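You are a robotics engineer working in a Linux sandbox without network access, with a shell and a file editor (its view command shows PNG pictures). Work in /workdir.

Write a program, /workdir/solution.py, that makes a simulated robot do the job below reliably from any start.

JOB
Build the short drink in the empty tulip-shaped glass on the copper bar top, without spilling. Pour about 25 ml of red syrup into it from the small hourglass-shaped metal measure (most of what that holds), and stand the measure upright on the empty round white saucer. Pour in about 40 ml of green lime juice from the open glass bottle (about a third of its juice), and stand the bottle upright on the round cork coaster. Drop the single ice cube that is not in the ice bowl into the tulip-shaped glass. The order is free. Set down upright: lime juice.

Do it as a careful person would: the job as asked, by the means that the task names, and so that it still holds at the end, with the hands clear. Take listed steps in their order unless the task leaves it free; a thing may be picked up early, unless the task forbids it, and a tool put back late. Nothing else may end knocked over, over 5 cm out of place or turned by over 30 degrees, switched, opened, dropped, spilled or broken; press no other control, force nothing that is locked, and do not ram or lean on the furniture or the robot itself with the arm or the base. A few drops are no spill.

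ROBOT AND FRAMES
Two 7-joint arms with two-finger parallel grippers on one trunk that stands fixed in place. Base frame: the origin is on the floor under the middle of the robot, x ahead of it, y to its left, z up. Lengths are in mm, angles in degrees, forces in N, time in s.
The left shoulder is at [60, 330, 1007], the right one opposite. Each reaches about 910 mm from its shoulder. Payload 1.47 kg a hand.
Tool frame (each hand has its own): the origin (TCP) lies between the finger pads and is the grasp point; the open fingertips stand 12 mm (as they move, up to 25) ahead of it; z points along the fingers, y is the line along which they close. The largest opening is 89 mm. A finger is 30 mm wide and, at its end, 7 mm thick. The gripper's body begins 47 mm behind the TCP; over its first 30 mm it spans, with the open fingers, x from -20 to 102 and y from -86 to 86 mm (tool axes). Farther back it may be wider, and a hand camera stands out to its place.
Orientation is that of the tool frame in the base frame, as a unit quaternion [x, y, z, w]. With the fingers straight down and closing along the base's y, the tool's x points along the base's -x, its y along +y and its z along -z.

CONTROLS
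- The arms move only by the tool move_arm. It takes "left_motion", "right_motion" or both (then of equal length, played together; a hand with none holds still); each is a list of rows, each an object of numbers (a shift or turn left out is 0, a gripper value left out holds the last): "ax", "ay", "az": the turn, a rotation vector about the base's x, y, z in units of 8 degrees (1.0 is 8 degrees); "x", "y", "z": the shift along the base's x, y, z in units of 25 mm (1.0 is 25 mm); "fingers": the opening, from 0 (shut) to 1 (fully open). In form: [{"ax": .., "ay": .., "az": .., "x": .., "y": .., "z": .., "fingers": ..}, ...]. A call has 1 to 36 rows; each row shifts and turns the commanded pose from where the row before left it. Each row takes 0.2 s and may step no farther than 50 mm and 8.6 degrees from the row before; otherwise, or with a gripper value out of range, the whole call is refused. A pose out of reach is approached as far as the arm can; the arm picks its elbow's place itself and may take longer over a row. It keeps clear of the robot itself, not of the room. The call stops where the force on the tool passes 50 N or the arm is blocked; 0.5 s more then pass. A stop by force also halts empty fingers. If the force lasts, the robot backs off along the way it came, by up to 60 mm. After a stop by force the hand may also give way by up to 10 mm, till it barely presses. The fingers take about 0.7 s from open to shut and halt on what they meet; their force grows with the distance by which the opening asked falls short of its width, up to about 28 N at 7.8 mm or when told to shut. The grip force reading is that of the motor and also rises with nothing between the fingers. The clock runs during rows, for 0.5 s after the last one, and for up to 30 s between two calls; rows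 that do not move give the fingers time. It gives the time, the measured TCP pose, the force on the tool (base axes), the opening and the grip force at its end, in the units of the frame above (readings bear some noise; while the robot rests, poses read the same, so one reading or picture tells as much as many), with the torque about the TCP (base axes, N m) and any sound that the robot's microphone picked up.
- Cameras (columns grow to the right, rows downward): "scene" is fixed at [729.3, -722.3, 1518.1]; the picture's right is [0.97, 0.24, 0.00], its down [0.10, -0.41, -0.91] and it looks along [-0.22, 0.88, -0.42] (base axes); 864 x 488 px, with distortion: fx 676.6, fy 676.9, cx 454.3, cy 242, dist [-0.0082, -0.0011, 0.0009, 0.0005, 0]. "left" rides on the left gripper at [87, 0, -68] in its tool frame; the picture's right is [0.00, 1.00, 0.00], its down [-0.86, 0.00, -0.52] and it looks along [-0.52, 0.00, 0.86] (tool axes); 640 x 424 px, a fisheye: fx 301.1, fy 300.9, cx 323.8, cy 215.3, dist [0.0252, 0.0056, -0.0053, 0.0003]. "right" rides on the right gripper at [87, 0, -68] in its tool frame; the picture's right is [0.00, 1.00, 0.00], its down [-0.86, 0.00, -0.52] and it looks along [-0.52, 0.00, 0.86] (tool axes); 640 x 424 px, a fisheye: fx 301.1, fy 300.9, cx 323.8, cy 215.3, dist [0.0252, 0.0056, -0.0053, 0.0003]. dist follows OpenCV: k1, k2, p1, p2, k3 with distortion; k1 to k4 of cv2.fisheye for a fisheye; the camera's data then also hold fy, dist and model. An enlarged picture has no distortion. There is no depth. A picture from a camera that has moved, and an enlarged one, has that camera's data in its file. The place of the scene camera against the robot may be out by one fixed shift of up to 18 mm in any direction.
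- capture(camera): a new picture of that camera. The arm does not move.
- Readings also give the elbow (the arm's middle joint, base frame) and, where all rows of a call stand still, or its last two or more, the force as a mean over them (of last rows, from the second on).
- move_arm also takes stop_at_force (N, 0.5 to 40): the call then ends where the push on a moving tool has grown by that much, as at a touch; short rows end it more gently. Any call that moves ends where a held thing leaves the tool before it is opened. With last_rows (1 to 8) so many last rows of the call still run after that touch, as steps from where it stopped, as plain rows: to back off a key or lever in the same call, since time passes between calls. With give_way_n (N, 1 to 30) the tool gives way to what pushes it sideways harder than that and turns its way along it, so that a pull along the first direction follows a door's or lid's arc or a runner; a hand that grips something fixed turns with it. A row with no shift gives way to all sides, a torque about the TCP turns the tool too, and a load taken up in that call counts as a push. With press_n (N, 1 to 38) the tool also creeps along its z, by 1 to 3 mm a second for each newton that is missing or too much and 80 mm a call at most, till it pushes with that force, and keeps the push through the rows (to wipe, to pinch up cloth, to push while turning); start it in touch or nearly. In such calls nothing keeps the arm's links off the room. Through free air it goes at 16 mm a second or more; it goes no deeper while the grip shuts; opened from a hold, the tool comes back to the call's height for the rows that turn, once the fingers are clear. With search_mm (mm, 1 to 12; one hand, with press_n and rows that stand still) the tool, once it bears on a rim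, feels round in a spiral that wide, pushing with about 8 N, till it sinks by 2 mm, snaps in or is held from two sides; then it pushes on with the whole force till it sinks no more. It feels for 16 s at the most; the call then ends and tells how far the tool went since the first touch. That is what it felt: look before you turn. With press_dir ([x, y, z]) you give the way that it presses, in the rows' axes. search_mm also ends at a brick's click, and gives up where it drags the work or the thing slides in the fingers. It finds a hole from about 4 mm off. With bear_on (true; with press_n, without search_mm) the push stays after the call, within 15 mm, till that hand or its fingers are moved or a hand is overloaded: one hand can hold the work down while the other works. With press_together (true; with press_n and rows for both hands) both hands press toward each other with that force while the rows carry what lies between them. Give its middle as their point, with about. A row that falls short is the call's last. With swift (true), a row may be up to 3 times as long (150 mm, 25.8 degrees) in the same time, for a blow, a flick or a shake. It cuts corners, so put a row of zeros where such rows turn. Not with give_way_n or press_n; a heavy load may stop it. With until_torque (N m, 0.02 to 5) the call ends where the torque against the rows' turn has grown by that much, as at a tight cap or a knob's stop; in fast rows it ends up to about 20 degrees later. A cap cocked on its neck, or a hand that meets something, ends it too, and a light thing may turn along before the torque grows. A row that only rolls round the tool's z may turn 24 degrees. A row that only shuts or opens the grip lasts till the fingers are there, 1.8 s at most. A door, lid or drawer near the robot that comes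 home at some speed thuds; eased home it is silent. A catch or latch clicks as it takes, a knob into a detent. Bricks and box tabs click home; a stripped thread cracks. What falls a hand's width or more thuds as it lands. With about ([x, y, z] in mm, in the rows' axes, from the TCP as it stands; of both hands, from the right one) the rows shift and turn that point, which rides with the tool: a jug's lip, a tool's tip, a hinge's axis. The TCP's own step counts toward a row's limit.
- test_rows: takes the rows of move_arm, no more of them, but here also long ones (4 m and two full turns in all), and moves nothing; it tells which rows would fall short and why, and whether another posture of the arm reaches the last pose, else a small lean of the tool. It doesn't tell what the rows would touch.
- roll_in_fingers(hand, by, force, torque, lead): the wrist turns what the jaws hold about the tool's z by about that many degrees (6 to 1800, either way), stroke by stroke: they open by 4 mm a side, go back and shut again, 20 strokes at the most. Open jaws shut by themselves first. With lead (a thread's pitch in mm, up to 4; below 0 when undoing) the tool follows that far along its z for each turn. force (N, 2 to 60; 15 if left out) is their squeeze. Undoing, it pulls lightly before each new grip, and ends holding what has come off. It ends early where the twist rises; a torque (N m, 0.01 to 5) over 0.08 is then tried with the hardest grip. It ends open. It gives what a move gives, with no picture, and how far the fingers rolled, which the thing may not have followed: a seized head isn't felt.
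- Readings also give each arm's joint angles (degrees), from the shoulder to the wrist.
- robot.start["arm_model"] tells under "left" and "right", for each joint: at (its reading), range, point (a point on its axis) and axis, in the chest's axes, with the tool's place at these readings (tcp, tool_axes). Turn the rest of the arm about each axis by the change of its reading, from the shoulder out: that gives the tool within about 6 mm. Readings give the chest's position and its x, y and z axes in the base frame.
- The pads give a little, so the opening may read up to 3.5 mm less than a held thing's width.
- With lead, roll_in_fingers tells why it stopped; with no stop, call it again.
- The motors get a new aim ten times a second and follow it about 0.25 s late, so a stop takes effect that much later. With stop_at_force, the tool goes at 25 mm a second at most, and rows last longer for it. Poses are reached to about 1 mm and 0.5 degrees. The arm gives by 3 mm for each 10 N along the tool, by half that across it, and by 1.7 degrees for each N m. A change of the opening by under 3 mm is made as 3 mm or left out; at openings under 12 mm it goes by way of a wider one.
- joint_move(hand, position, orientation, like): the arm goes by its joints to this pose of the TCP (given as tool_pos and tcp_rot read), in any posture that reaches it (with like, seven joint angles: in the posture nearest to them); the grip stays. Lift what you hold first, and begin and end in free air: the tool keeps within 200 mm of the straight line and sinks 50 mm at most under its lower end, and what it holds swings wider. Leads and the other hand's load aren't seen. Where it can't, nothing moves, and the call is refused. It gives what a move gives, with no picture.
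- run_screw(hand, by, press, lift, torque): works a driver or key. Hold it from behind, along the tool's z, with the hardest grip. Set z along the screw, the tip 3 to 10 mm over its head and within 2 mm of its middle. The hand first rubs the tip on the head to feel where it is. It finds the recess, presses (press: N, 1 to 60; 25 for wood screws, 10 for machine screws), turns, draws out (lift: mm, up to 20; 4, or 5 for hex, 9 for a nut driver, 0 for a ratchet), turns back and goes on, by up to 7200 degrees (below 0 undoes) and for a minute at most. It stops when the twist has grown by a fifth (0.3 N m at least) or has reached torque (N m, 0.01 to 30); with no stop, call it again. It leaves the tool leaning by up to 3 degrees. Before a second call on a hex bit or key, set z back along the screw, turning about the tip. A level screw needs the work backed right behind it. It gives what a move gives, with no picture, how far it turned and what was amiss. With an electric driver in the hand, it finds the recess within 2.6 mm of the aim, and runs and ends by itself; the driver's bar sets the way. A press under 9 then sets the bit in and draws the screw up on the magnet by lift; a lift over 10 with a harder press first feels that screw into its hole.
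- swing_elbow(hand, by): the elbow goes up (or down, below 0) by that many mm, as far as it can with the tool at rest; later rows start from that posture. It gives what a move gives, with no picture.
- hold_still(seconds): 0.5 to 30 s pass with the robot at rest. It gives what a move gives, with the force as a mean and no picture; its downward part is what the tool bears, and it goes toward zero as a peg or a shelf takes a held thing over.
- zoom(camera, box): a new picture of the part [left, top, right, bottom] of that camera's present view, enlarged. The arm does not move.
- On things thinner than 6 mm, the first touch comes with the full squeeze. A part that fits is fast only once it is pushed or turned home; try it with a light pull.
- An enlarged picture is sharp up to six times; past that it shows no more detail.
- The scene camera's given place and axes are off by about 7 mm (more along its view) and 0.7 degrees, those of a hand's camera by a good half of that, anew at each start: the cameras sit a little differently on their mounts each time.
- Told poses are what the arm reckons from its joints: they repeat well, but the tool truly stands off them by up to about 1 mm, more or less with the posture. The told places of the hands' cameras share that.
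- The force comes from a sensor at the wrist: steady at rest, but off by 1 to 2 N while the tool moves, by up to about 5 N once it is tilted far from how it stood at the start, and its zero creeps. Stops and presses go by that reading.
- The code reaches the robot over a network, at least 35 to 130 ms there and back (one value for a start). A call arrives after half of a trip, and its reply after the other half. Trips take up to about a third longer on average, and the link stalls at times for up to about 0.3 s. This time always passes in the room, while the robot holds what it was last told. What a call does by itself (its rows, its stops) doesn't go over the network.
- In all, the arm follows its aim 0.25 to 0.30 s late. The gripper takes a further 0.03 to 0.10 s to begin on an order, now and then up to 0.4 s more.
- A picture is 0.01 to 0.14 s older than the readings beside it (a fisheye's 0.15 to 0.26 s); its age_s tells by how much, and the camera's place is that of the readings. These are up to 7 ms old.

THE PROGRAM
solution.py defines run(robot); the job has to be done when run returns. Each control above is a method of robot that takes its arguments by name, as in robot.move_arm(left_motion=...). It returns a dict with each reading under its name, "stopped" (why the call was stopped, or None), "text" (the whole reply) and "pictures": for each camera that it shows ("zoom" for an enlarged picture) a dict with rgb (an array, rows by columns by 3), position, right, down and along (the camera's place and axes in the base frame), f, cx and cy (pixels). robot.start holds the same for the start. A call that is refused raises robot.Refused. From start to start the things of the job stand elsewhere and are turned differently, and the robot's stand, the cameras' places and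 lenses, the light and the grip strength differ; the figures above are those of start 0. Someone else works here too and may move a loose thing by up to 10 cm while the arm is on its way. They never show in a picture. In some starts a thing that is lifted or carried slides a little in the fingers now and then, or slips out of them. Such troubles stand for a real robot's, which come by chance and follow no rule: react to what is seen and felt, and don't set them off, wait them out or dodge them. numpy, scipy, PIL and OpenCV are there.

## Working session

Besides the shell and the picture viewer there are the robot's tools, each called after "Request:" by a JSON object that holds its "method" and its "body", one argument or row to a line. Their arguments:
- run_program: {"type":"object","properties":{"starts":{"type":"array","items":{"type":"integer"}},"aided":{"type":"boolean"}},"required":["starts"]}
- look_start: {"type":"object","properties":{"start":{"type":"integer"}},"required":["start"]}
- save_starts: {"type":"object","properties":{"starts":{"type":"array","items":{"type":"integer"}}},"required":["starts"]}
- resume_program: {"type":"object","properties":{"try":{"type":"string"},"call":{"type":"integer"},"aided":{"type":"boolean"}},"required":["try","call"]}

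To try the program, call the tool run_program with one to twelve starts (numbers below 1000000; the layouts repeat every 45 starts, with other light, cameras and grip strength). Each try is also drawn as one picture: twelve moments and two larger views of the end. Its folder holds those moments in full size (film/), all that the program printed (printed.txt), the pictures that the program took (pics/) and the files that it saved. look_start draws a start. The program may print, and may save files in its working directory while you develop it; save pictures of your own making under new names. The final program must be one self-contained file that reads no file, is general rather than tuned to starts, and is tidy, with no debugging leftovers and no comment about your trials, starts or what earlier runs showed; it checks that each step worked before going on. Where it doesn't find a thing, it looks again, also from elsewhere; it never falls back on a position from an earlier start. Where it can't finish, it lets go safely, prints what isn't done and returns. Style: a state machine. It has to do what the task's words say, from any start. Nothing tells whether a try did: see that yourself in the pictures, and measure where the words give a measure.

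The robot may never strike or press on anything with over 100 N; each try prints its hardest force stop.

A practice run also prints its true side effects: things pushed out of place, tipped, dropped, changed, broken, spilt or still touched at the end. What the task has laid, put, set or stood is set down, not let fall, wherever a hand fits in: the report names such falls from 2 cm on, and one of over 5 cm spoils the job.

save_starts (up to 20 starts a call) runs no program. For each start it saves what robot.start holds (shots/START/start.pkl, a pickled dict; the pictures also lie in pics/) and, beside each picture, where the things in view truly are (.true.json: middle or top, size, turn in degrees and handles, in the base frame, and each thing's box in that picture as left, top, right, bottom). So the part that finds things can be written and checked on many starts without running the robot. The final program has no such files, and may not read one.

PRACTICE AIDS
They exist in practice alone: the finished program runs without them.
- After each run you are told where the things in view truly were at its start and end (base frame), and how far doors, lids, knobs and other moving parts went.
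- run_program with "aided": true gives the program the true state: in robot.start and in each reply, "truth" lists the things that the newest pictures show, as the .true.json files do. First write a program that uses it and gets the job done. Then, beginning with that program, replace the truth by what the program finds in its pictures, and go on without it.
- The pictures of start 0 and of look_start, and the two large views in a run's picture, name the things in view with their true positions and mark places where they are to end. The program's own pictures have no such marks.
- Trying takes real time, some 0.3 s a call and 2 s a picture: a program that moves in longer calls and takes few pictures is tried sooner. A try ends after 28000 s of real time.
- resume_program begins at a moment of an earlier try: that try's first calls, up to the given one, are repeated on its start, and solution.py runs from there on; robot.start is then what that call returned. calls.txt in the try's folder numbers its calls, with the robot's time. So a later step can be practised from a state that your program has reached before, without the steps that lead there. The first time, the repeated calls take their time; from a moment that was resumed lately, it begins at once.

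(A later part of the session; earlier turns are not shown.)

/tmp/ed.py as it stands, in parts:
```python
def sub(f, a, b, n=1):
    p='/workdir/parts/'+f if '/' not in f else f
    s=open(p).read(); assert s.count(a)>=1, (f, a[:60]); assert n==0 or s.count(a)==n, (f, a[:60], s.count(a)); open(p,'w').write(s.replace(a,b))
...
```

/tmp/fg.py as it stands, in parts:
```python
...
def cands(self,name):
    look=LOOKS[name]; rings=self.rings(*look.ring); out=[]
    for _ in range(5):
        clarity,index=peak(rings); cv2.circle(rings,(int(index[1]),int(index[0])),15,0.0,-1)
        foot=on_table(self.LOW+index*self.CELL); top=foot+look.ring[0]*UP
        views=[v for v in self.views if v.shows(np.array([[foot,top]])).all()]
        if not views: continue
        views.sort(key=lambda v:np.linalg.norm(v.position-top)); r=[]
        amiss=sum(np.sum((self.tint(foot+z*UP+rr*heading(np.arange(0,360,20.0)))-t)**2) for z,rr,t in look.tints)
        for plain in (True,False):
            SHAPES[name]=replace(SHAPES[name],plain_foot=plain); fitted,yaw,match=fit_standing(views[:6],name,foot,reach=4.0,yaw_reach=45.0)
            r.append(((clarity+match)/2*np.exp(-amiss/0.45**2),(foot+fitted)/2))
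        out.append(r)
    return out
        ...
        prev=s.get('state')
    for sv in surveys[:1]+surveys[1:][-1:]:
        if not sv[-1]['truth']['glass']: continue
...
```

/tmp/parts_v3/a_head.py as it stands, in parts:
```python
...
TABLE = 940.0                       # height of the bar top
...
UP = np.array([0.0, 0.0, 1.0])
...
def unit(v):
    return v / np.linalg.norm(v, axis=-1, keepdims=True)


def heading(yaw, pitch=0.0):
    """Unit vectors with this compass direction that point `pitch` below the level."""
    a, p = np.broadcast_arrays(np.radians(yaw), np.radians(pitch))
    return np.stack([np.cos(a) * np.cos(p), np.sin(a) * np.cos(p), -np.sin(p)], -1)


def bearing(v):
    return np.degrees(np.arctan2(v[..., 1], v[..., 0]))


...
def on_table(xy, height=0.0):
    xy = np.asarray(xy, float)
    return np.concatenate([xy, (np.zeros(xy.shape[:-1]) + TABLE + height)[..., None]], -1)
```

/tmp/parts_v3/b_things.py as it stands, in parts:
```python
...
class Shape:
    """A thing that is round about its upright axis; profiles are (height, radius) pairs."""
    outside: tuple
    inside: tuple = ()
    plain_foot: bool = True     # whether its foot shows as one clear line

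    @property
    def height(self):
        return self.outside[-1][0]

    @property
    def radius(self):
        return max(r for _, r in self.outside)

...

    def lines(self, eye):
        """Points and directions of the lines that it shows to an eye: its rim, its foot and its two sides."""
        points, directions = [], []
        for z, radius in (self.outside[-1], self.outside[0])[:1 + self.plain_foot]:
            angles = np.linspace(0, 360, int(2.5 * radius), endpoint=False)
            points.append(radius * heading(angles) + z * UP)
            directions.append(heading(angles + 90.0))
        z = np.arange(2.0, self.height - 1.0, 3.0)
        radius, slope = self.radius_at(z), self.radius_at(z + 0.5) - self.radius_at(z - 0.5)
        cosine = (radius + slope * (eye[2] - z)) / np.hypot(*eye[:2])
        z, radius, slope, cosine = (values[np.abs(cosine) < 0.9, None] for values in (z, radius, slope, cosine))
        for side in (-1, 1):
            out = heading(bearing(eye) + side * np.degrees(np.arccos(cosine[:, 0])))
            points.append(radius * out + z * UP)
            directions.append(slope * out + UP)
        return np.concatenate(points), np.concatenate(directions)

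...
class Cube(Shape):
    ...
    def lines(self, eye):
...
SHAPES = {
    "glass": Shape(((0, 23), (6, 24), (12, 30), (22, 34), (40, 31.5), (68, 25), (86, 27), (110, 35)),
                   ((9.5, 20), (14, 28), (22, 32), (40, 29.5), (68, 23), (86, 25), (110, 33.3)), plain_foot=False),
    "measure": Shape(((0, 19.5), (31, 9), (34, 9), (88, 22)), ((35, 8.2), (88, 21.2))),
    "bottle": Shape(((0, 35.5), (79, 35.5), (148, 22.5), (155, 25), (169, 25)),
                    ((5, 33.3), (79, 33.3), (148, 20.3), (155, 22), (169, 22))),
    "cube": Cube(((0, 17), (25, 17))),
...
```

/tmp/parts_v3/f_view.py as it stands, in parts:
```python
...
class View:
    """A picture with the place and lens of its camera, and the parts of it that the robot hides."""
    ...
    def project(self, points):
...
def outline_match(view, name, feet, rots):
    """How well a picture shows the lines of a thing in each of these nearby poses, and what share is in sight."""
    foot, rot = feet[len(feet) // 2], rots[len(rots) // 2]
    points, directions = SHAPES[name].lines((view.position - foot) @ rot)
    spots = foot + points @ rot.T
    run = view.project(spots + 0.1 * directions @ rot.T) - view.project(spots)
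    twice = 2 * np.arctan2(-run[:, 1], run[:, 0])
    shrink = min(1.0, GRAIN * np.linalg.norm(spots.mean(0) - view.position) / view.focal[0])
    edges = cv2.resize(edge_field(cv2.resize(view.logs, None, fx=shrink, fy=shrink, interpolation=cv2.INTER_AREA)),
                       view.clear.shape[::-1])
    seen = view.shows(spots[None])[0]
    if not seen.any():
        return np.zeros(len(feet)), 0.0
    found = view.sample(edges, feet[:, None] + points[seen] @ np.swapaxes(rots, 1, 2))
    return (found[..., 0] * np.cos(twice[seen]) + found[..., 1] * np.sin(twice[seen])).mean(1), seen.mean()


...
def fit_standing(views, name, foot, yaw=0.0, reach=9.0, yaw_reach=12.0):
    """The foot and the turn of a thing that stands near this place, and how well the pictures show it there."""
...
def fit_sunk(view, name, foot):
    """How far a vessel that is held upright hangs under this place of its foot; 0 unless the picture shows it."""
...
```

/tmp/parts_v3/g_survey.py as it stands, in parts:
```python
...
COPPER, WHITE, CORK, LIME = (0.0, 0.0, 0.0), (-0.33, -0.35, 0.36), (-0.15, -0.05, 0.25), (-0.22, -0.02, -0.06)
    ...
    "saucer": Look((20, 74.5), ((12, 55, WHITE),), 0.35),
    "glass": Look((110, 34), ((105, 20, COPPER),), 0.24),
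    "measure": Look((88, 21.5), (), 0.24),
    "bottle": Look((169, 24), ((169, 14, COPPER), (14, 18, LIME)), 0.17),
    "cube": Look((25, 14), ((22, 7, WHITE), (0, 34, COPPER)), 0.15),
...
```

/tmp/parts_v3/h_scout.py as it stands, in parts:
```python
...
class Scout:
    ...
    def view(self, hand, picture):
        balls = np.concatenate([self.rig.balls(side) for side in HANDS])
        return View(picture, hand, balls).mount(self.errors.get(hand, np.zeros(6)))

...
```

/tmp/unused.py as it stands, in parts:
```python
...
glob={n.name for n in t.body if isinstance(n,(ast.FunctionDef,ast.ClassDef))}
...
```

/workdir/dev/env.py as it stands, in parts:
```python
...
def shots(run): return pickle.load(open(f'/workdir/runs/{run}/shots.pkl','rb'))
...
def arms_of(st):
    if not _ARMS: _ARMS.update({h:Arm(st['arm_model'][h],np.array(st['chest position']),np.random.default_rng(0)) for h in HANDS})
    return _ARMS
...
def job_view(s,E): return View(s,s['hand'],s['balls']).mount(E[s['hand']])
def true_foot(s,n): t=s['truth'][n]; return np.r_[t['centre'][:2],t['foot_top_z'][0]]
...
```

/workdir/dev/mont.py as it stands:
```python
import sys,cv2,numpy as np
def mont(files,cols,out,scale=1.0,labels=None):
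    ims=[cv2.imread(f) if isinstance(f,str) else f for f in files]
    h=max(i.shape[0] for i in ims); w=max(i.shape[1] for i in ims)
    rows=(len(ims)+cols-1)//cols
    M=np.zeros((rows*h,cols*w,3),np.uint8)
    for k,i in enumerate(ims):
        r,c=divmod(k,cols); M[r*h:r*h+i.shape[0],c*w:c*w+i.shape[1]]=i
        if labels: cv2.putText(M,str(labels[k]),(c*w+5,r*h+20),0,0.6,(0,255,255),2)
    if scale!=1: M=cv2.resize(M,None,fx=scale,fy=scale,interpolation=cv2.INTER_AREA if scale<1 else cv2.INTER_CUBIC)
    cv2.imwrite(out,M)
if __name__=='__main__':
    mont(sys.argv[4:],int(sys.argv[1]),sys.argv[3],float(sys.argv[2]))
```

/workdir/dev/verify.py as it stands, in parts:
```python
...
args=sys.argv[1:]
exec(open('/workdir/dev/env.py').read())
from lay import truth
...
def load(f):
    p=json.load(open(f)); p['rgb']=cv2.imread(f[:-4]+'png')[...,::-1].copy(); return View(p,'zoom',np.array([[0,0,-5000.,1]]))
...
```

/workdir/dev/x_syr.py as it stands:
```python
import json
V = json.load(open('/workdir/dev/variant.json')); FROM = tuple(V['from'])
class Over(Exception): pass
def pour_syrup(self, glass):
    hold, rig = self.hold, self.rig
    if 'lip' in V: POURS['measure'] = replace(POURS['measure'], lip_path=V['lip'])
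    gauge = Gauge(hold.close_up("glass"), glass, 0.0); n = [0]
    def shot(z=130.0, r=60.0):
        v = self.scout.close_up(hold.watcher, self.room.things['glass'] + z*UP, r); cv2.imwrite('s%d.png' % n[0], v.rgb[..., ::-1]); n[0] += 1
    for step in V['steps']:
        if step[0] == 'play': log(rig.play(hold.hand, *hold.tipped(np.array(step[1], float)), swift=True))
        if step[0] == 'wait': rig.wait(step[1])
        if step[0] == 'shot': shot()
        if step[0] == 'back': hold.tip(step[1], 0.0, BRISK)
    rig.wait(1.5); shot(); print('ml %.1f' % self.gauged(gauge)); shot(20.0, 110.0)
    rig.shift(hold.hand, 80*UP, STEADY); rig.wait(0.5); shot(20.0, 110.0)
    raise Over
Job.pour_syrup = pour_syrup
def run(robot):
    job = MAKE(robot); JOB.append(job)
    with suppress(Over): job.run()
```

View /workdir/view/a.png

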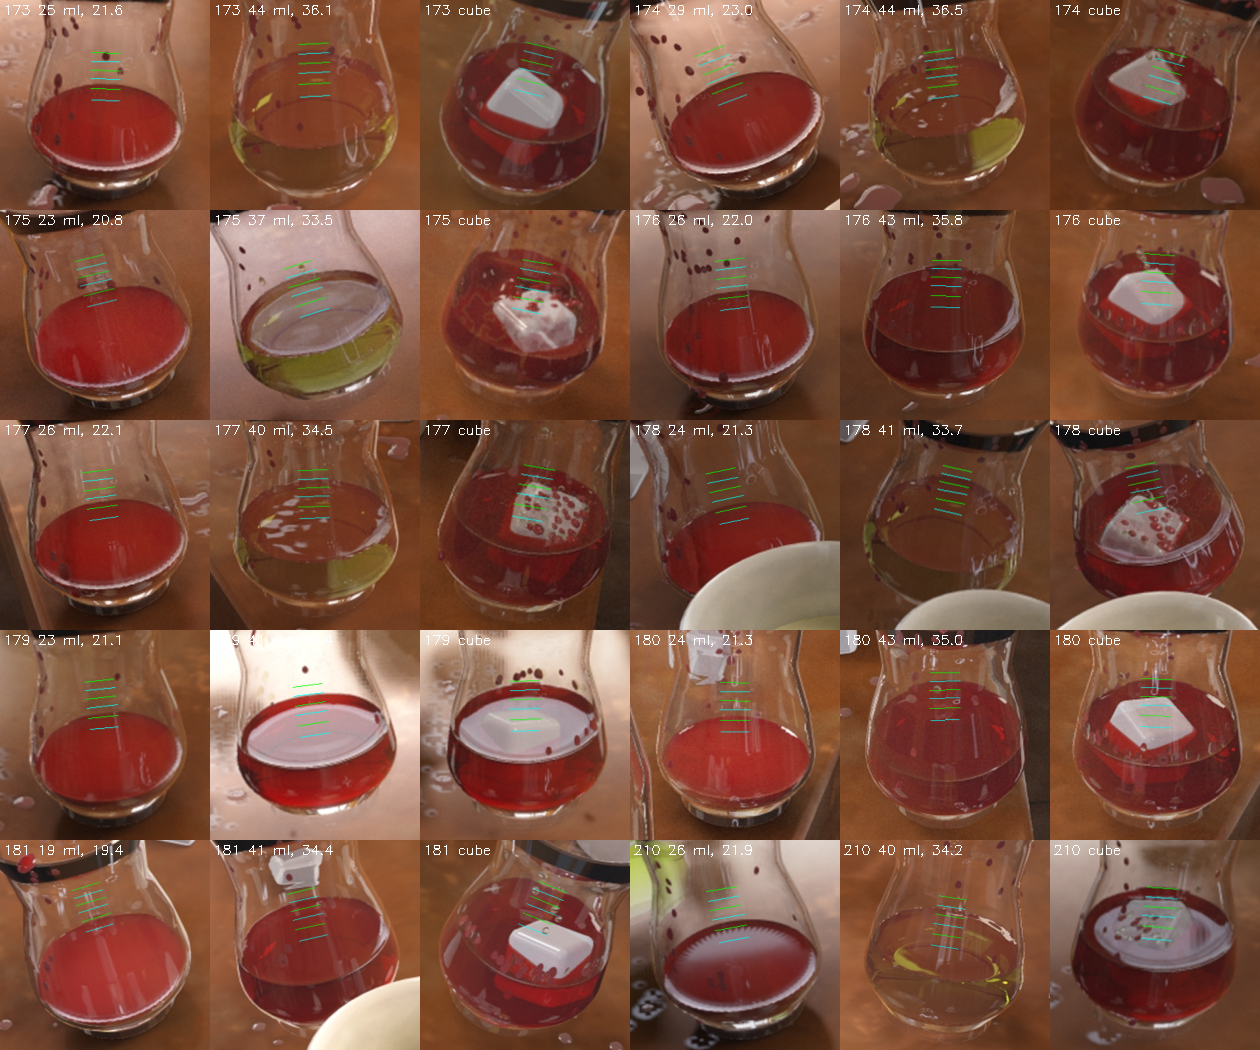

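```bash
cd /workdir && cat > /tmp/mz.py <<'E'
import cv2,glob,numpy as np,sys
ims=[]
for d in sorted(glob.glob('/workdir/runs/%s_*'%sys.argv[1]),key=lambda d:int(d.split('start')[1])):
    fs=sorted(glob.glob(d+'/pics/*zoom.png'),key=lambda f:int(f.split('/')[-1].split('_')[0]))
    im=cv2.resize(cv2.imread(fs[2]),(325,325),interpolation=cv2.INTER_AREA); cv2.putText(im,d.split('start')[1],(4,16),0,0.6,(255,255,0),2); ims.append(im)
ims+=[np.zeros_like(ims[0])]*(-len(ims)%4)
cv2.imwrite('/workdir/view/a.png',np.vstack([np.hstack(ims[i:i+4]) for i in range(0,len(ims),4)]))
E
python3 /tmp/mz.py 072; cat dev/x_drip.py dev/x_syr.py | head -80
```

```text
import json
V = json.load(open('/workdir/dev/variant.json')); FROM = tuple(V['from'])
N = [0]
def shot(tag):
    job = JOB[0]; h = job.hold; p, R = job.rig.pose(h.hand)
    mid = h.origin + 60*UP if h.width is None else p + R@h.plan['foot'][0] + 60*UP
    v = job.scout.close_up(h.hand, mid, 50.0); im = v.rgb[..., ::-1].copy(); cv2.putText(im, tag, (10, 90), 0, 1.2, (255, 255, 255), 2); cv2.imwrite('s%d.png' % N[0], im); N[0] += 1
    t = TRUTH[NAMES['measure']]; print(tag, 'clock', job.rig.state['clock'], 'tilt', t['tilt'], 'w', job.rig.opening(h.hand), {k: v for k, v in t.items() if k not in ('name','centre','size','box','tilt','yaw','foot_top_z')})
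@spy(Rig, 'fingers')
def _(old, self, hand, *o):
    pass
    old(self, hand, *o)
    pass
@spy(Hold, 'glide')
def _(old, self, *a):
    old(self, *a)
@spy(Job, 'pour')
def _(old, self):
    self.rig.wait(8.0); shot('waited'); raise Over
def run(robot):
    job = MAKE(robot); JOB.append(job)
    with suppress(Over): job.run()
if 'pace' in V: BRIMFUL = Pace(*V['pace'])
@spy(Job, 'pour')
def _(old, self):
    self.rig.wait(3.0); shot('waited'); h = self.hold
    eye = np.array([560., -150., 1370.]); self.scout.aim(h.watcher, eye, 90., 66.); self.rig.wait(1.0)
    for p, r in ((h.origin, 70.), ((h.origin + self.room.things['glass']) / 2, 90.)):
        v = self.scout.close_up(h.watcher, p, r); cv2.imwrite('s%d.png' % N[0], v.rgb[..., ::-1]); N[0] += 1
    raise Over
def hand_log(tag):
    job = JOB[0]; h = job.hold; job.scout.capture(h.hand); t = TRUTH[NAMES['measure']]; p, R = job.rig.pose(h.hand); up = tool_axes(0.0, h.plan['pitch'][0])[2]
    print(tag, job.rig.state['clock'], 'tilt', t['tilt'], 'off', ((t['centre']-p)@R-h.plan['foot'][0]-up*44).round(1), 'w', job.rig.opening(h.hand), 'F', job.rig.state[h.hand+'_gripper_force'], 'at', p.round())
if V.get('log'):
    @spy(Hold, 'glide')
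    def _(old, self, *a):
        if len(self.trail) == 1 and not N[0]: print('pitch', self.plan['pitch'], 'foot', self.plan['foot']); hand_log('before')
        old(self, *a); hand_log('glide')
import json
V = json.load(open('/workdir/dev/variant.json')); FROM = tuple(V['from'])
def pour_syrup(self, glass):
    hold, rig = self.hold, self.rig
    if 'lip' in V: POURS['measure'] = replace(POURS['measure'], lip_path=V['lip'])
    gauge = Gauge(hold.close_up("glass"), glass, 0.0); n = [0]
    def shot(z=130.0, r=60.0):
        v = self.scout.close_up(hold.watcher, self.room.things['glass'] + z*UP, r); cv2.imwrite('s%d.png' % n[0], v.rgb[..., ::-1]); n[0] += 1
    for step in V['steps']:
        if step[0] == 'play': log(rig.play(hold.hand, *hold.tipped(np.array(step[1], float)), swift=True))
        if step[0] == 'wait': rig.wait(step[1])
        if step[0] == 'shot': shot()
        if step[0] == 'back': hold.tip(step[1], 0.0, BRISK)
    rig.wait(1.5); shot(); print('ml %.1f' % self.gauged(gauge)); shot(20.0, 110.0)
    rig.shift(hold.hand, 80*UP, STEADY); rig.wait(0.5); shot(20.0, 110.0)
    raise Over
Job.pour_syrup = pour_syrup
def run(robot):
    job = MAKE(robot); JOB.append(job)
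    with suppress(Over): job.run()
```

View /workdir/view/a.png

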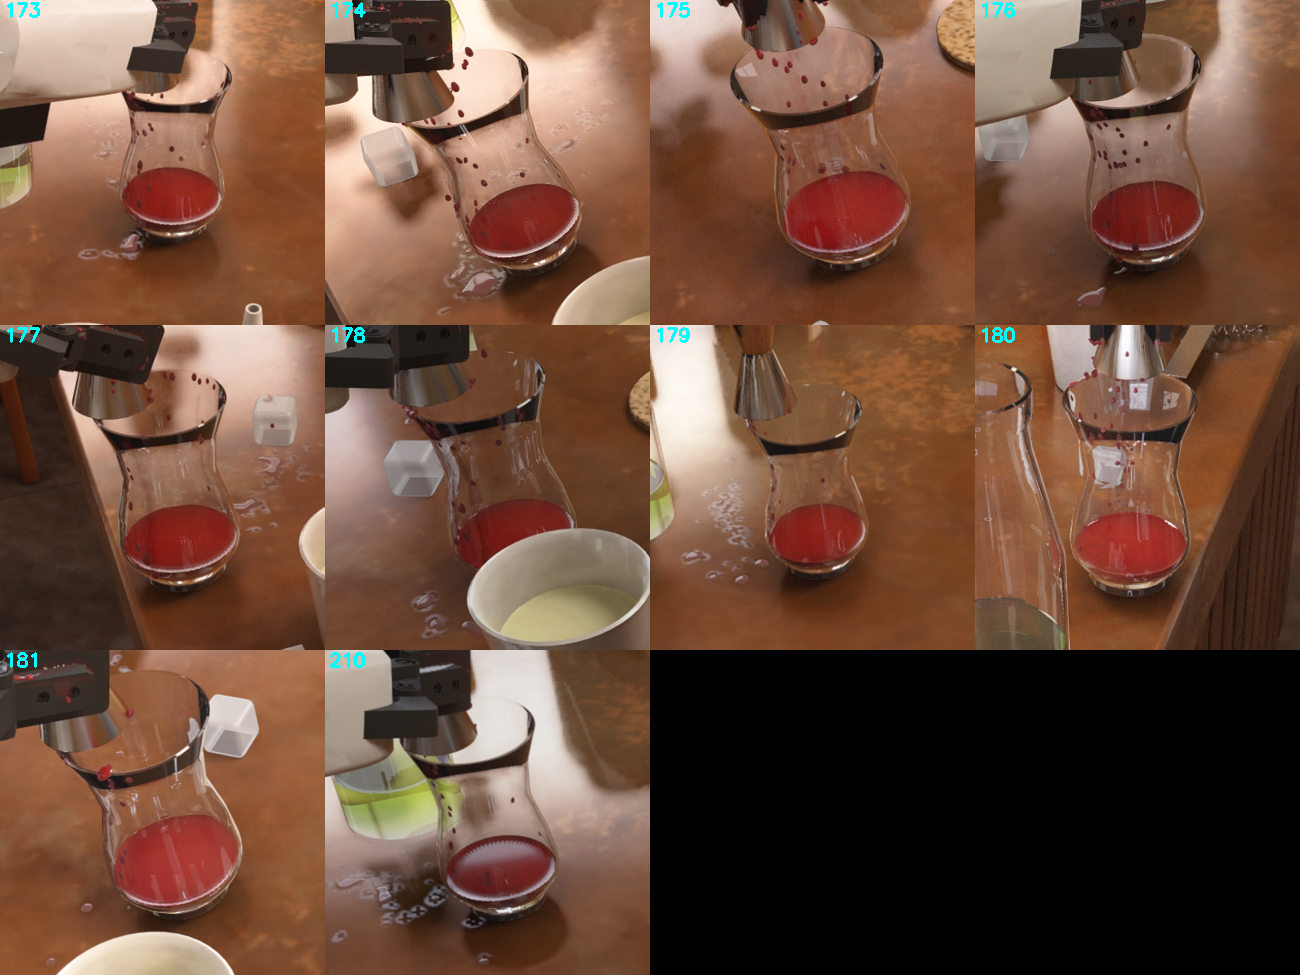

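```bash
cd /workdir && export OMP_NUM_THREADS=1 OPENBLAS_NUM_THREADS=1 && cat > /tmp/bs.py <<'E'
import json
exec(open('/workdir/dev/env.py').read())
ims=[]
for s,foot in ((177,(586,216)),(181,(659,159)),(180,(608,125)),(178,(679,2))):
    d=f'/workdir/runs/072_start{s}'; fs=sorted(glob.glob(d+'/pics/*.json'),key=lambda f:int(f.split('/')[-1].split('_')[0])); foot=on_table(foot,6.)
    zs=[i for i,f in enumerate(fs) if 'zoom' in f]
    # the last hand picture close to the coaster
    c=[f for f in fs if 'zoom' not in f and 'scene' not in f and np.linalg.norm(np.array(json.load(open(f))['position'])-foot)<400]
    for f in c:
        p=json.load(open(f)); p['rgb']=cv2.imread(f[:-4]+'png')[...,::-1].copy(); v=View(p,'left',np.array([[0,0,-5000.,1]]))
        if np.linalg.norm(v.project(foot+80*UP)-v.centre)>170 or int(f.split('/')[-1].split('_')[0])<170: continue
        ft,_,m=fit_standing([v],'bottle',foot,reach=18.); print(s,f[-16:],'%.2f'%m,ft-foot,v.position-foot)
        im=p['rgb'][...,::-1].copy()
        for q in v.project(foot+SHAPES['bottle'].lines(v.position-foot)[0][::3]): cv2.circle(im,tuple(q.astype(int)),1,(255,255,0),-1)
        cv2.putText(im,f'{s} {f[-14:]} {m:.2f}',(5,20),0,0.6,(0,255,255),2); ims.append(im)
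ims+=[np.zeros_like(ims[0])]*(-len(ims)%2)
cv2.imwrite('/workdir/view/a.png',np.vstack([np.hstack(ims[i:i+2]) for i in range(0,len(ims),2)])[:1280])
E
python3 /tmp/bs.py
```

```text
177 cs/251_left.json 0.41 [12.4  2.9  0. ] [-111.2  -37.6  176. ]
181 cs/368_left.json 0.34 [13.8  3.1  0. ] [-123.9  -21.4  178.6]
180 s/188_right.json 0.11 [ -0.2 -11.5   0. ] [-243.6   42.2  250.7]
180 s/248_right.json 0.34 [13.6 -4.8  0. ] [-96.5  38.6 216.3]
178 cs/380_left.json 0.43 [-5.4  0.6  0. ] [-63.9  19.5 251.7]
```

View /workdir/view/a.png

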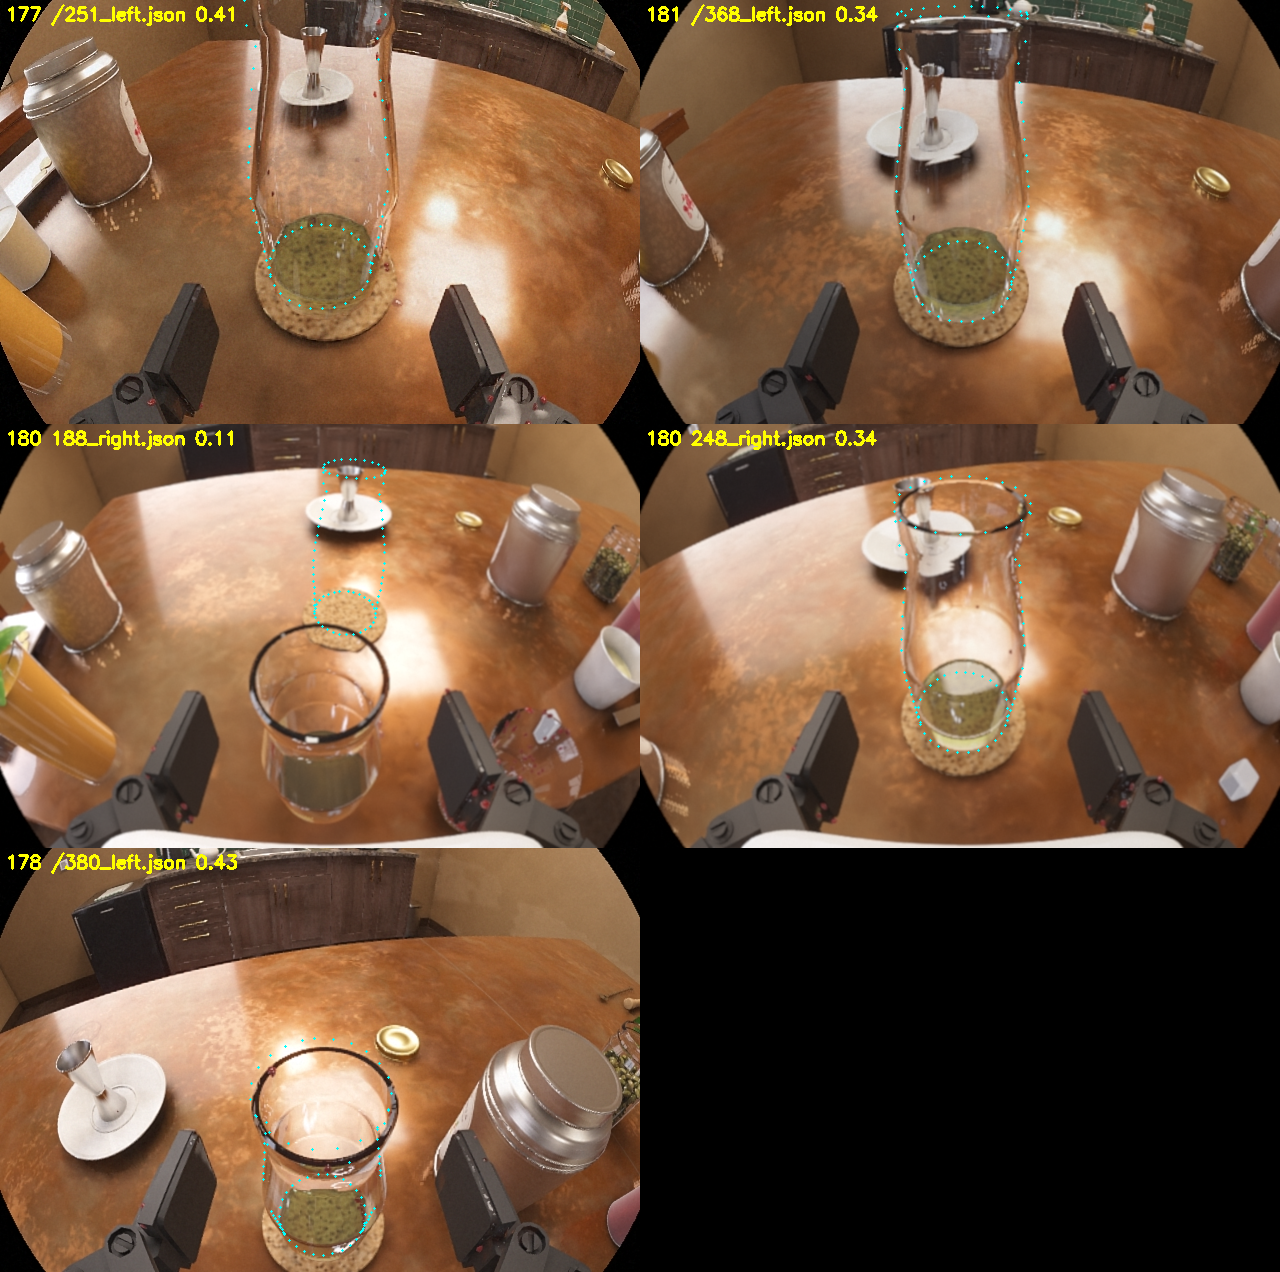

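```bash
cd /workdir && export OMP_NUM_THREADS=1 OPENBLAS_NUM_THREADS=1 && cat > /tmp/bf.py <<'E'
import sys; part=int(sys.argv[1])
exec(open('/workdir/dev/env.py').read())
for f in sorted(glob.glob('/workdir/runs/*/shots.pkl'))[part::2]:
    run=f.split('/')[-2]
    if int(run[:3])<43: continue
    try: S,E,T,ST=pickle.load(open(f,'rb'))
    except Exception: continue
    for i,s in enumerate(S):
        if not s.get('hold') or s['hold'][0]!='bottle' or not s['truth']['bottle']: continue
        v=job_view(s,E); foot=true_foot(s,'bottle'); txt=''
        if s['state'] in('take','stand') and s['hand']==s['hold'][1]:
            along=heading(bearing(foot-v.position))
            for plain in (True,False):
                SHAPES['bottle']=replace(SHAPES['bottle'],plain_foot=plain); ft,_,m=fit_standing([v],'bottle',foot,reach=18.)
                txt+=' | %.2f %5.1f %4.1f'%(m,(ft-foot)@along,np.linalg.norm(np.cross(ft-foot,unit(foot-v.position))))
            print(s['state'],run,'%3.0f'%(v.position[2]-foot[2]),txt,flush=True)
        elif s['state']=='pour' and S[i-1]['state']=='pour' and S[i-2]['state']!='pour':
            foot=np.array(s['truth']['bottle']['centre'])-84.5*UP
            for plain in (True,False):
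                SHAPES['bottle']=replace(SHAPES['bottle'],plain_foot=plain); txt+=' | %5.1f %5.1f'%(fit_sunk(v,'bottle',foot),fit_sunk(v,'bottle',foot+20*UP))
            print('sunk',run,'  0',txt,flush=True)
E
(python3 /tmp/bf.py 0 > /tmp/bf0.txt 2>&1 & python3 /tmp/bf.py 1 > /tmp/bf1.txt 2>&1; wait); sort /tmp/bf0.txt /tmp/bf1.txt > /tmp/bf.txt; python3 - <<'E'
import numpy as np
np.set_printoptions(precision=2,suppress=True,linewidth=200)
L=[l.replace('|','').split() for l in open('/tmp/bf.txt')]
for k in ('take','stand','sunk'):
    a=np.array([[float(x) for x in l[2:]] for l in L if l[0]==k]); print(k,len(a)); print(np.percentile(a,[0,5,50,95,100],axis=0))
E
grep ^stand /tmp/bf.txt | sort -k3 -n | head -24
```

```text
take 63
[[151.     0.27  -3.2    0.2    0.17  -3.9    0.1 ]
 [160.2    0.29  -2.68   0.41   0.34  -2.79   0.41]
 [231.     0.37   0.3    1.8    0.44   0.1    2.  ]
 [261.9    0.45  19.64  18.96   0.55   5.71   6.13]
 [340.     0.48  23.    23.1    0.6   15.6   15.3 ]]
stand 45
[[166.     0.24  -3.2    0.1    0.34  -4.6    0.1 ]
 [175.8    0.31  -2.2    0.42   0.37  -3.24   0.4 ]
 [235.     0.38   0.1    2.     0.46  -0.6    2.  ]
 [268.2    0.44   9.3    8.26   0.53   3.66   4.02]
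 [282.     0.45  14.8   12.8    0.54   6.2    5.6 ]]
sunk 42
[[ 0.   -3.5  16.   -3.   17.  ]
 [ 0.   -3.17 16.65 -1.1  17.55]
 [ 0.    0.05 19.85  0.8  20.2 ]
 [ 0.    3.31 23.51  5.19 23.64]
 [ 0.    4.5  24.2  15.4  24.8 ]]
stand 071_start168 166  | 0.45  12.3 10.5 | 0.46   0.8  1.8
stand 043_start22 167  | 0.38   8.5  6.9 | 0.47   5.0  4.1
stand 043_start20 174  | 0.36   5.6  4.7 | 0.46   1.7  2.0
stand 071_start172 183  | 0.40   3.2  3.1 | 0.48   3.7  3.5
stand 047_start89 184  | 0.31   1.5  1.8 | 0.40   2.5  2.3
stand 071_start169 187  | 0.36  14.8 12.8 | 0.43   1.3  2.2
stand 046_start42 188  | 0.36   4.8  4.3 | 0.44   2.8  2.4
stand 046_start41 189  | 0.34   0.8  0.8 | 0.46   0.0  0.1
stand 046_start44 194  | 0.36   6.7  5.9 | 0.44   6.2  5.6
stand 071_start171 199  | 0.40   2.7  2.5 | 0.50   2.3  2.0
stand 046_start38 203  | 0.39   1.4  1.5 | 0.48   1.1  1.3
stand 071_start166 209  | 0.37   1.5  2.0 | 0.44   0.3  1.1
stand 047_start83 212  | 0.38  -0.5  0.5 | 0.47  -1.4  1.3
stand 045_start34 216  | 0.38   3.7  3.4 | 0.46  -0.4  1.3
stand 070_start164 216  | 0.37  -0.1  0.1 | 0.48  -2.2  2.0
stand 044_start35 217  | 0.38  -1.4  1.4 | 0.50  -3.0  2.7
stand 071_start170 222  | 0.33   0.0  1.3 | 0.47  -0.6  1.3
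stand 046_start36 226  | 0.41   3.4  3.1 | 0.51   3.5  3.3
stand 052_start108 228  | 0.36   9.5  8.6 | 0.44  -2.0  1.8
stand 047_start66 230  | 0.39   1.7  1.6 | 0.50   0.9  1.0
stand 044_start27 232  | 0.33  -2.2  2.0 | 0.44  -3.7  3.3
stand 043_start19 234  | 0.34   0.1  0.4 | 0.42  -0.0  0.2
stand 047_start74 235  | 0.41   0.0  0.9 | 0.53  -0.9  1.4
stand 043_start14 237  | 0.38  -0.7  2.7 | 0.52  -0.9  2.6
```

```bash
cd /workdir && grep ^take /tmp/bf.txt | awk '$7>4.5 || $11>4.5 || $9<0.33'; grep ^sunk /tmp/bf.txt | awk '$8>4 || $9<17.5'
```

```text
take 043_start19 160  | 0.30  20.9 20.1 | 0.40   7.9  7.5
take 043_start19 164  | 0.32   5.2  5.0 | 0.42   7.1  6.8
take 043_start19 165  | 0.29  19.8 19.1 | 0.39   2.2  2.3
take 043_start20 171  | 0.29  17.8 17.3 | 0.34   0.9  1.7
take 043_start20 171  | 0.31  18.2 17.7 | 0.35   0.5  1.3
take 043_start21 151  | 0.39   4.2  4.1 | 0.17   3.0  2.9
take 043_start21 151  | 0.43  21.0 20.8 | 0.19   5.8  5.5
take 043_start21 153  | 0.32   6.5  5.1 | 0.49   2.6  2.3
take 043_start22 162  | 0.27  23.0 23.1 | 0.38  15.6 15.3
take 043_start22 163  | 0.32   5.6  5.4 | 0.36   4.3  6.2
take 043_start22 224  | 0.36   1.9  2.4 | 0.40   4.9  4.8
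take 043_start24 169  | 0.34  17.5 17.3 | 0.50   2.2  2.2
take 043_start24 170  | 0.34  17.4 17.4 | 0.47   3.2  3.1
sunk 046_start42   0  |   4.5  24.2 |   5.1  24.7
sunk 046_start43   0  |  -3.2  16.6 |  15.4  17.0
sunk 046_start44   0  |   4.5  24.2 |   5.2  24.8
sunk 047_start74   0  |  -1.0  19.0 |   5.7  19.4
sunk 047_start88   0  |  -3.4  16.3 |  -3.0  17.3
```

```bash
cd /workdir && export OMP_NUM_THREADS=1 OPENBLAS_NUM_THREADS=1 && sed -e "s/'glass'/'bottle'/g" -e "s/for sv in surveys\[:1\]+surveys\[1:\]\[-1:\]:/for sv in surveys[:1]+surveys[1:][-1:]:/" -e "s/look=LOOKS\[name\]; rings=self.rings(\*look.ring)/look=LOOKS[name]; base=max(0,round(t[2]-TABLE)); rings=self.rings(look.ring[0]+base,look.ring[1])/" -e "s/foot=on_table(self.LOW+index\*self.CELL);/foot=on_table(self.LOW+index*self.CELL,base);/" -e "s/for z,rr,t in look.tints/for z,rr,t_ in look.tints/; s/20.0)))-t)\*\*2/20.0)))-t_)**2/" /tmp/fg.py > /tmp/fb.py; (python3 /tmp/fb.py 0 > /tmp/fb0.txt 2>&1 &  python3 /tmp/fb.py 1 > /tmp/fb1.txt 2>&1; wait); sort /tmp/fb0.txt /tmp/fb1.txt
```

```text
044_start26 26  | 0.30 vs 0.13 err 1.0 | 0.32 vs 0.15 err 0.9
044_start27 26  | 0.28 vs 0.16 err 0.7 | 0.30 vs 0.18 err 0.8
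044_start28 51  | 0.30 vs 0.17 err 1.3 | 0.32 vs 0.19 err 1.2
044_start29 26  | 0.31 vs 0.21 err 0.5 | 0.33 vs 0.23 err 0.5
044_start32 52  | 0.31 vs 0.13 err 2.1 | 0.33 vs 0.14 err 2.1
044_start35 26  | 0.32 vs 0.12 err 0.9 | 0.34 vs 0.14 err 0.9
045_start28 26  | 0.29 vs 0.15 err 1.1 | 0.32 vs 0.16 err 1.0
045_start28 26  | 0.29 vs 0.16 err 0.2 | 0.33 vs 0.17 err 0.3
045_start30 26  | 0.32 vs 0.18 err 1.6 | 0.35 vs 0.20 err 1.7
045_start31 26  | 0.32 vs 0.18 err 0.7 | 0.37 vs 0.19 err 0.7
045_start32 52  | 0.33 vs 0.14 err 2.4 | 0.34 vs 0.15 err 2.4
045_start33 26  | 0.33 vs 0.18 err 0.6 | 0.36 vs 0.19 err 0.7
045_start34 26  | 0.31 vs 0.18 err 0.4 | 0.34 vs 0.19 err 0.5
046_start32 26  | 0.31 vs 0.13 err 2.2 | 0.33 vs 0.15 err 2.3
046_start36 26  | 0.32 vs 0.20 err 1.0 | 0.35 vs 0.22 err 1.0
046_start37 26  | 0.32 vs 0.17 err 2.3 | 0.35 vs 0.19 err 2.4
046_start38 26  | 0.32 vs 0.18 err 0.6 | 0.34 vs 0.20 err 0.7
046_start39 26  | 0.28 vs 0.21 err 1.0 | 0.30 vs 0.22 err 1.0
046_start40 26  | 0.33 vs 0.20 err 1.6 | 0.35 vs 0.21 err 1.6
046_start41 26  | 0.30 vs 0.20 err 2.0 | 0.32 vs 0.21 err 2.0
046_start42 26  | 0.28 vs 0.19 err 0.5 | 0.31 vs 0.21 err 0.5
046_start43 26  | 0.32 vs 0.18 err 1.2 | 0.34 vs 0.20 err 1.1
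046_start44 26  | 0.29 vs 0.19 err 0.8 | 0.31 vs 0.21 err 0.7
046_start44 26  | 0.30 vs 0.13 err 0.5 | 0.32 vs 0.16 err 0.5
047_start50 26  | 0.32 vs 0.18 err 0.7 | 0.34 vs 0.19 err 0.7
047_start53 26  | 0.33 vs 0.15 err 2.2 | 0.36 vs 0.16 err 2.2
047_start66 26  | 0.27 vs 0.15 err 0.5 | 0.29 vs 0.16 err 0.6
047_start74 26  | 0.28 vs 0.18 err 0.7 | 0.30 vs 0.19 err 0.8
047_start82 26  | 0.31 vs 0.20 err 1.6 | 0.33 vs 0.22 err 1.7
047_start83 26  | 0.33 vs 0.22 err 1.6 | 0.36 vs 0.23 err 1.6
047_start88 26  | 0.35 vs 0.17 err 0.5 | 0.37 vs 0.17 err 0.4
047_start89 26  | 0.29 vs 0.18 err 0.2 | 0.31 vs 0.20 err 0.1
049_start82 26  | 0.31 vs 0.19 err 1.9 | 0.35 vs 0.22 err 1.9
049_start82 26  | 0.34 vs 0.21 err 1.6 | 0.38 vs 0.23 err 1.6
052_start108 26  | 0.34 vs 0.15 err 1.1 | 0.37 vs 0.17 err 1.0
066_start119 26  | 0.32 vs 0.19 err 1.4 | 0.34 vs 0.20 err 1.4
066_start120 26  | 0.31 vs 0.20 err 1.2 | 0.33 vs 0.22 err 1.3
066_start121 26  | 0.30 vs 0.17 err 1.7 | 0.32 vs 0.18 err 1.7
066_start123 26  | 0.34 vs 0.16 err 2.0 | 0.35 vs 0.17 err 2.0
066_start124 26  | 0.34 vs 0.19 err 0.8 | 0.37 vs 0.20 err 0.8
066_start125 26  | 0.30 vs 0.15 err 1.2 | 0.32 vs 0.16 err 1.1
066_start126 26  | 0.32 vs 0.13 err 0.6 | 0.35 vs 0.15 err 0.7
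066_start127 26  | 0.35 vs 0.19 err 1.4 | 0.37 vs 0.22 err 1.4
066_start128 26  | 0.32 vs 0.17 err 1.1 | 0.35 vs 0.18 err 1.1
066_start129 26  | 0.27 vs 0.19 err 0.9 | 0.30 vs 0.21 err 0.9
066_start130 26  | 0.32 vs 0.21 err 1.4 | 0.35 vs 0.23 err 1.4
070_start164 26  | 0.33 vs 0.18 err 1.5 | 0.36 vs 0.20 err 1.4
071_start165 26  | 0.31 vs 0.19 err 1.7 | 0.33 vs 0.21 err 1.7
071_start165 26  | 0.32 vs 0.11 err 1.7 | 0.35 vs 0.12 err 1.8
071_start166 26  | 0.29 vs 0.15 err 0.6 | 0.32 vs 0.16 err 0.5
071_start167 26  | 0.33 vs 0.14 err 0.7 | 0.35 vs 0.16 err 0.7
071_start168 26  | 0.35 vs 0.17 err 3.2 | 0.38 vs 0.18 err 3.2
071_start169 26  | 0.37 vs 0.17 err 1.0 | 0.41 vs 0.18 err 1.1
071_start170 26  | 0.33 vs 0.10 err 1.7 | 0.35 vs 0.11 err 1.7
071_start171 26  | 0.29 vs 0.14 err 1.1 | 0.31 vs 0.16 err 1.1
071_start171 26  | 0.31 vs 0.16 err 1.0 | 0.33 vs 0.17 err 1.0
071_start172 26  | 0.32 vs 0.19 err 0.6 | 0.34 vs 0.21 err 0.9
```

```bash
cd /workdir && export OMP_NUM_THREADS=1 OPENBLAS_NUM_THREADS=1 && python3 - <<'E'
exec(open('/tmp/ed.py').read())
f='b_things.py'
sub(f,"    plain_foot: bool = True     # whether its foot shows as one clear line\n","    clear: bool = False     # of clear glass, so that its foot is lost among other edges while it stands\n")
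sub(f,"plain_foot=False),","clear=True),")
sub(f,"(155, 22), (169, 22))),","(155, 22), (169, 22)), clear=True),")
sub(f,"def lines(self, eye):","def lines(self, eye, standing):",2)
sub(f,"for z, radius in (self.outside[-1], self.outside[0])[:1 + self.plain_foot]:","for z, radius in [self.outside[-1]] + ([] if self.clear and standing else [self.outside[0]]):")
f='f_view.py'
sub(f,"SHAPES[name].lines((view.position - foot) @ rot)","SHAPES[name].lines((view.position - foot) @ rot, standing=foot[2] < TABLE + 20.0)")
f='g_survey.py'
sub(f,"((105, 20, COPPER),), 0.24)","((105, 20, COPPER),), 0.22)")
sub(f,"(14, 18, LIME)), 0.17)","(14, 18, LIME)), 0.19)")
E
grep -n "lines(" parts/*.py; awk 'length>120' parts/*.py; python3 /tmp/unused.py; cat > /tmp/bmv.py <<'E'
import sys; part=int(sys.argv[1])
exec(open('/workdir/dev/env.py').read())
rng=np.random.default_rng(part); out=[]
for f in sorted(glob.glob('/workdir/runs/*/shots.pkl'))[part::2]:
    run=f.split('/')[-2]
    if int(run[:3])<44: continue
    try: S,E,T,ST=pickle.load(open(f,'rb'))
    except Exception: continue
    for i,s in enumerate(S):
        if not s.get('hold') or s['hold'][0]!='bottle' or not s['truth']['bottle'] or s['state'] not in('take','stand') or s['hand']!=s['hold'][1]: continue
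        v=job_view(s,E); foot=true_foot(s,'bottle')
        for k in range(6):
            d=rng.uniform(20,100)*(k>0); exp=foot+d*heading(rng.uniform(0,360)); r=[d]
            for clear in (False,True):
                SHAPES['bottle']=replace(SHAPES['bottle'],clear=clear); ft,_,m=fit_standing([v],'bottle',exp,reach=18.)
                r+=[m,np.linalg.norm(np.cross(ft-exp,unit(exp-v.position)))]
            out.append(r)
pickle.dump(out,open('/tmp/bmv%d.pkl'%part,'wb'))
E
(python3 /tmp/bmv.py 0 & python3 /tmp/bmv.py 1; wait); python3 - <<'E'
import pickle,numpy as np
o=np.array(sum([pickle.load(open('/tmp/bmv%d.pkl'%i,'rb')) for i in (0,1)],[])); t=o[o[:,0]==0]; o=o[o[:,0]>0]; print(len(o),'true',np.sort(t[:,1])[:5].round(2),np.sort(t[:,3])[:5].round(2))
for nm,i in (('old',1),('new',3)):
    for th in (0.16,0.2,0.25): print(nm,th,[(sl,int(((o[:,i]>th)&(o[:,i+1]<sl)).sum())) for sl in (6,14)])
E
```

```text
parts/b_things.py:59:    def lines(self, eye, standing):
parts/b_things.py:93:    def lines(self, eye, standing):
parts/f_view.py:152:    points, directions = SHAPES[name].lines((view.position - foot) @ rot, standing=foot[2] < TABLE + 20.0)
never loaded: ['_', '__init__', '__len__', 'bring', 'deliver', 'drop', 'give_up', 'plane']
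clutter {'plane'}
undefined: set()
385 true [0.24 0.27 0.29 0.3  0.3 ] [0.33 0.34 0.35 0.37 0.37]
old 0.16 [(6, 1), (14, 22)]
old 0.2 [(6, 0), (14, 11)]
old 0.25 [(6, 0), (14, 2)]
new 0.16 [(6, 9), (14, 56)]
new 0.2 [(6, 4), (14, 28)]
new 0.25 [(6, 0), (14, 7)]
```

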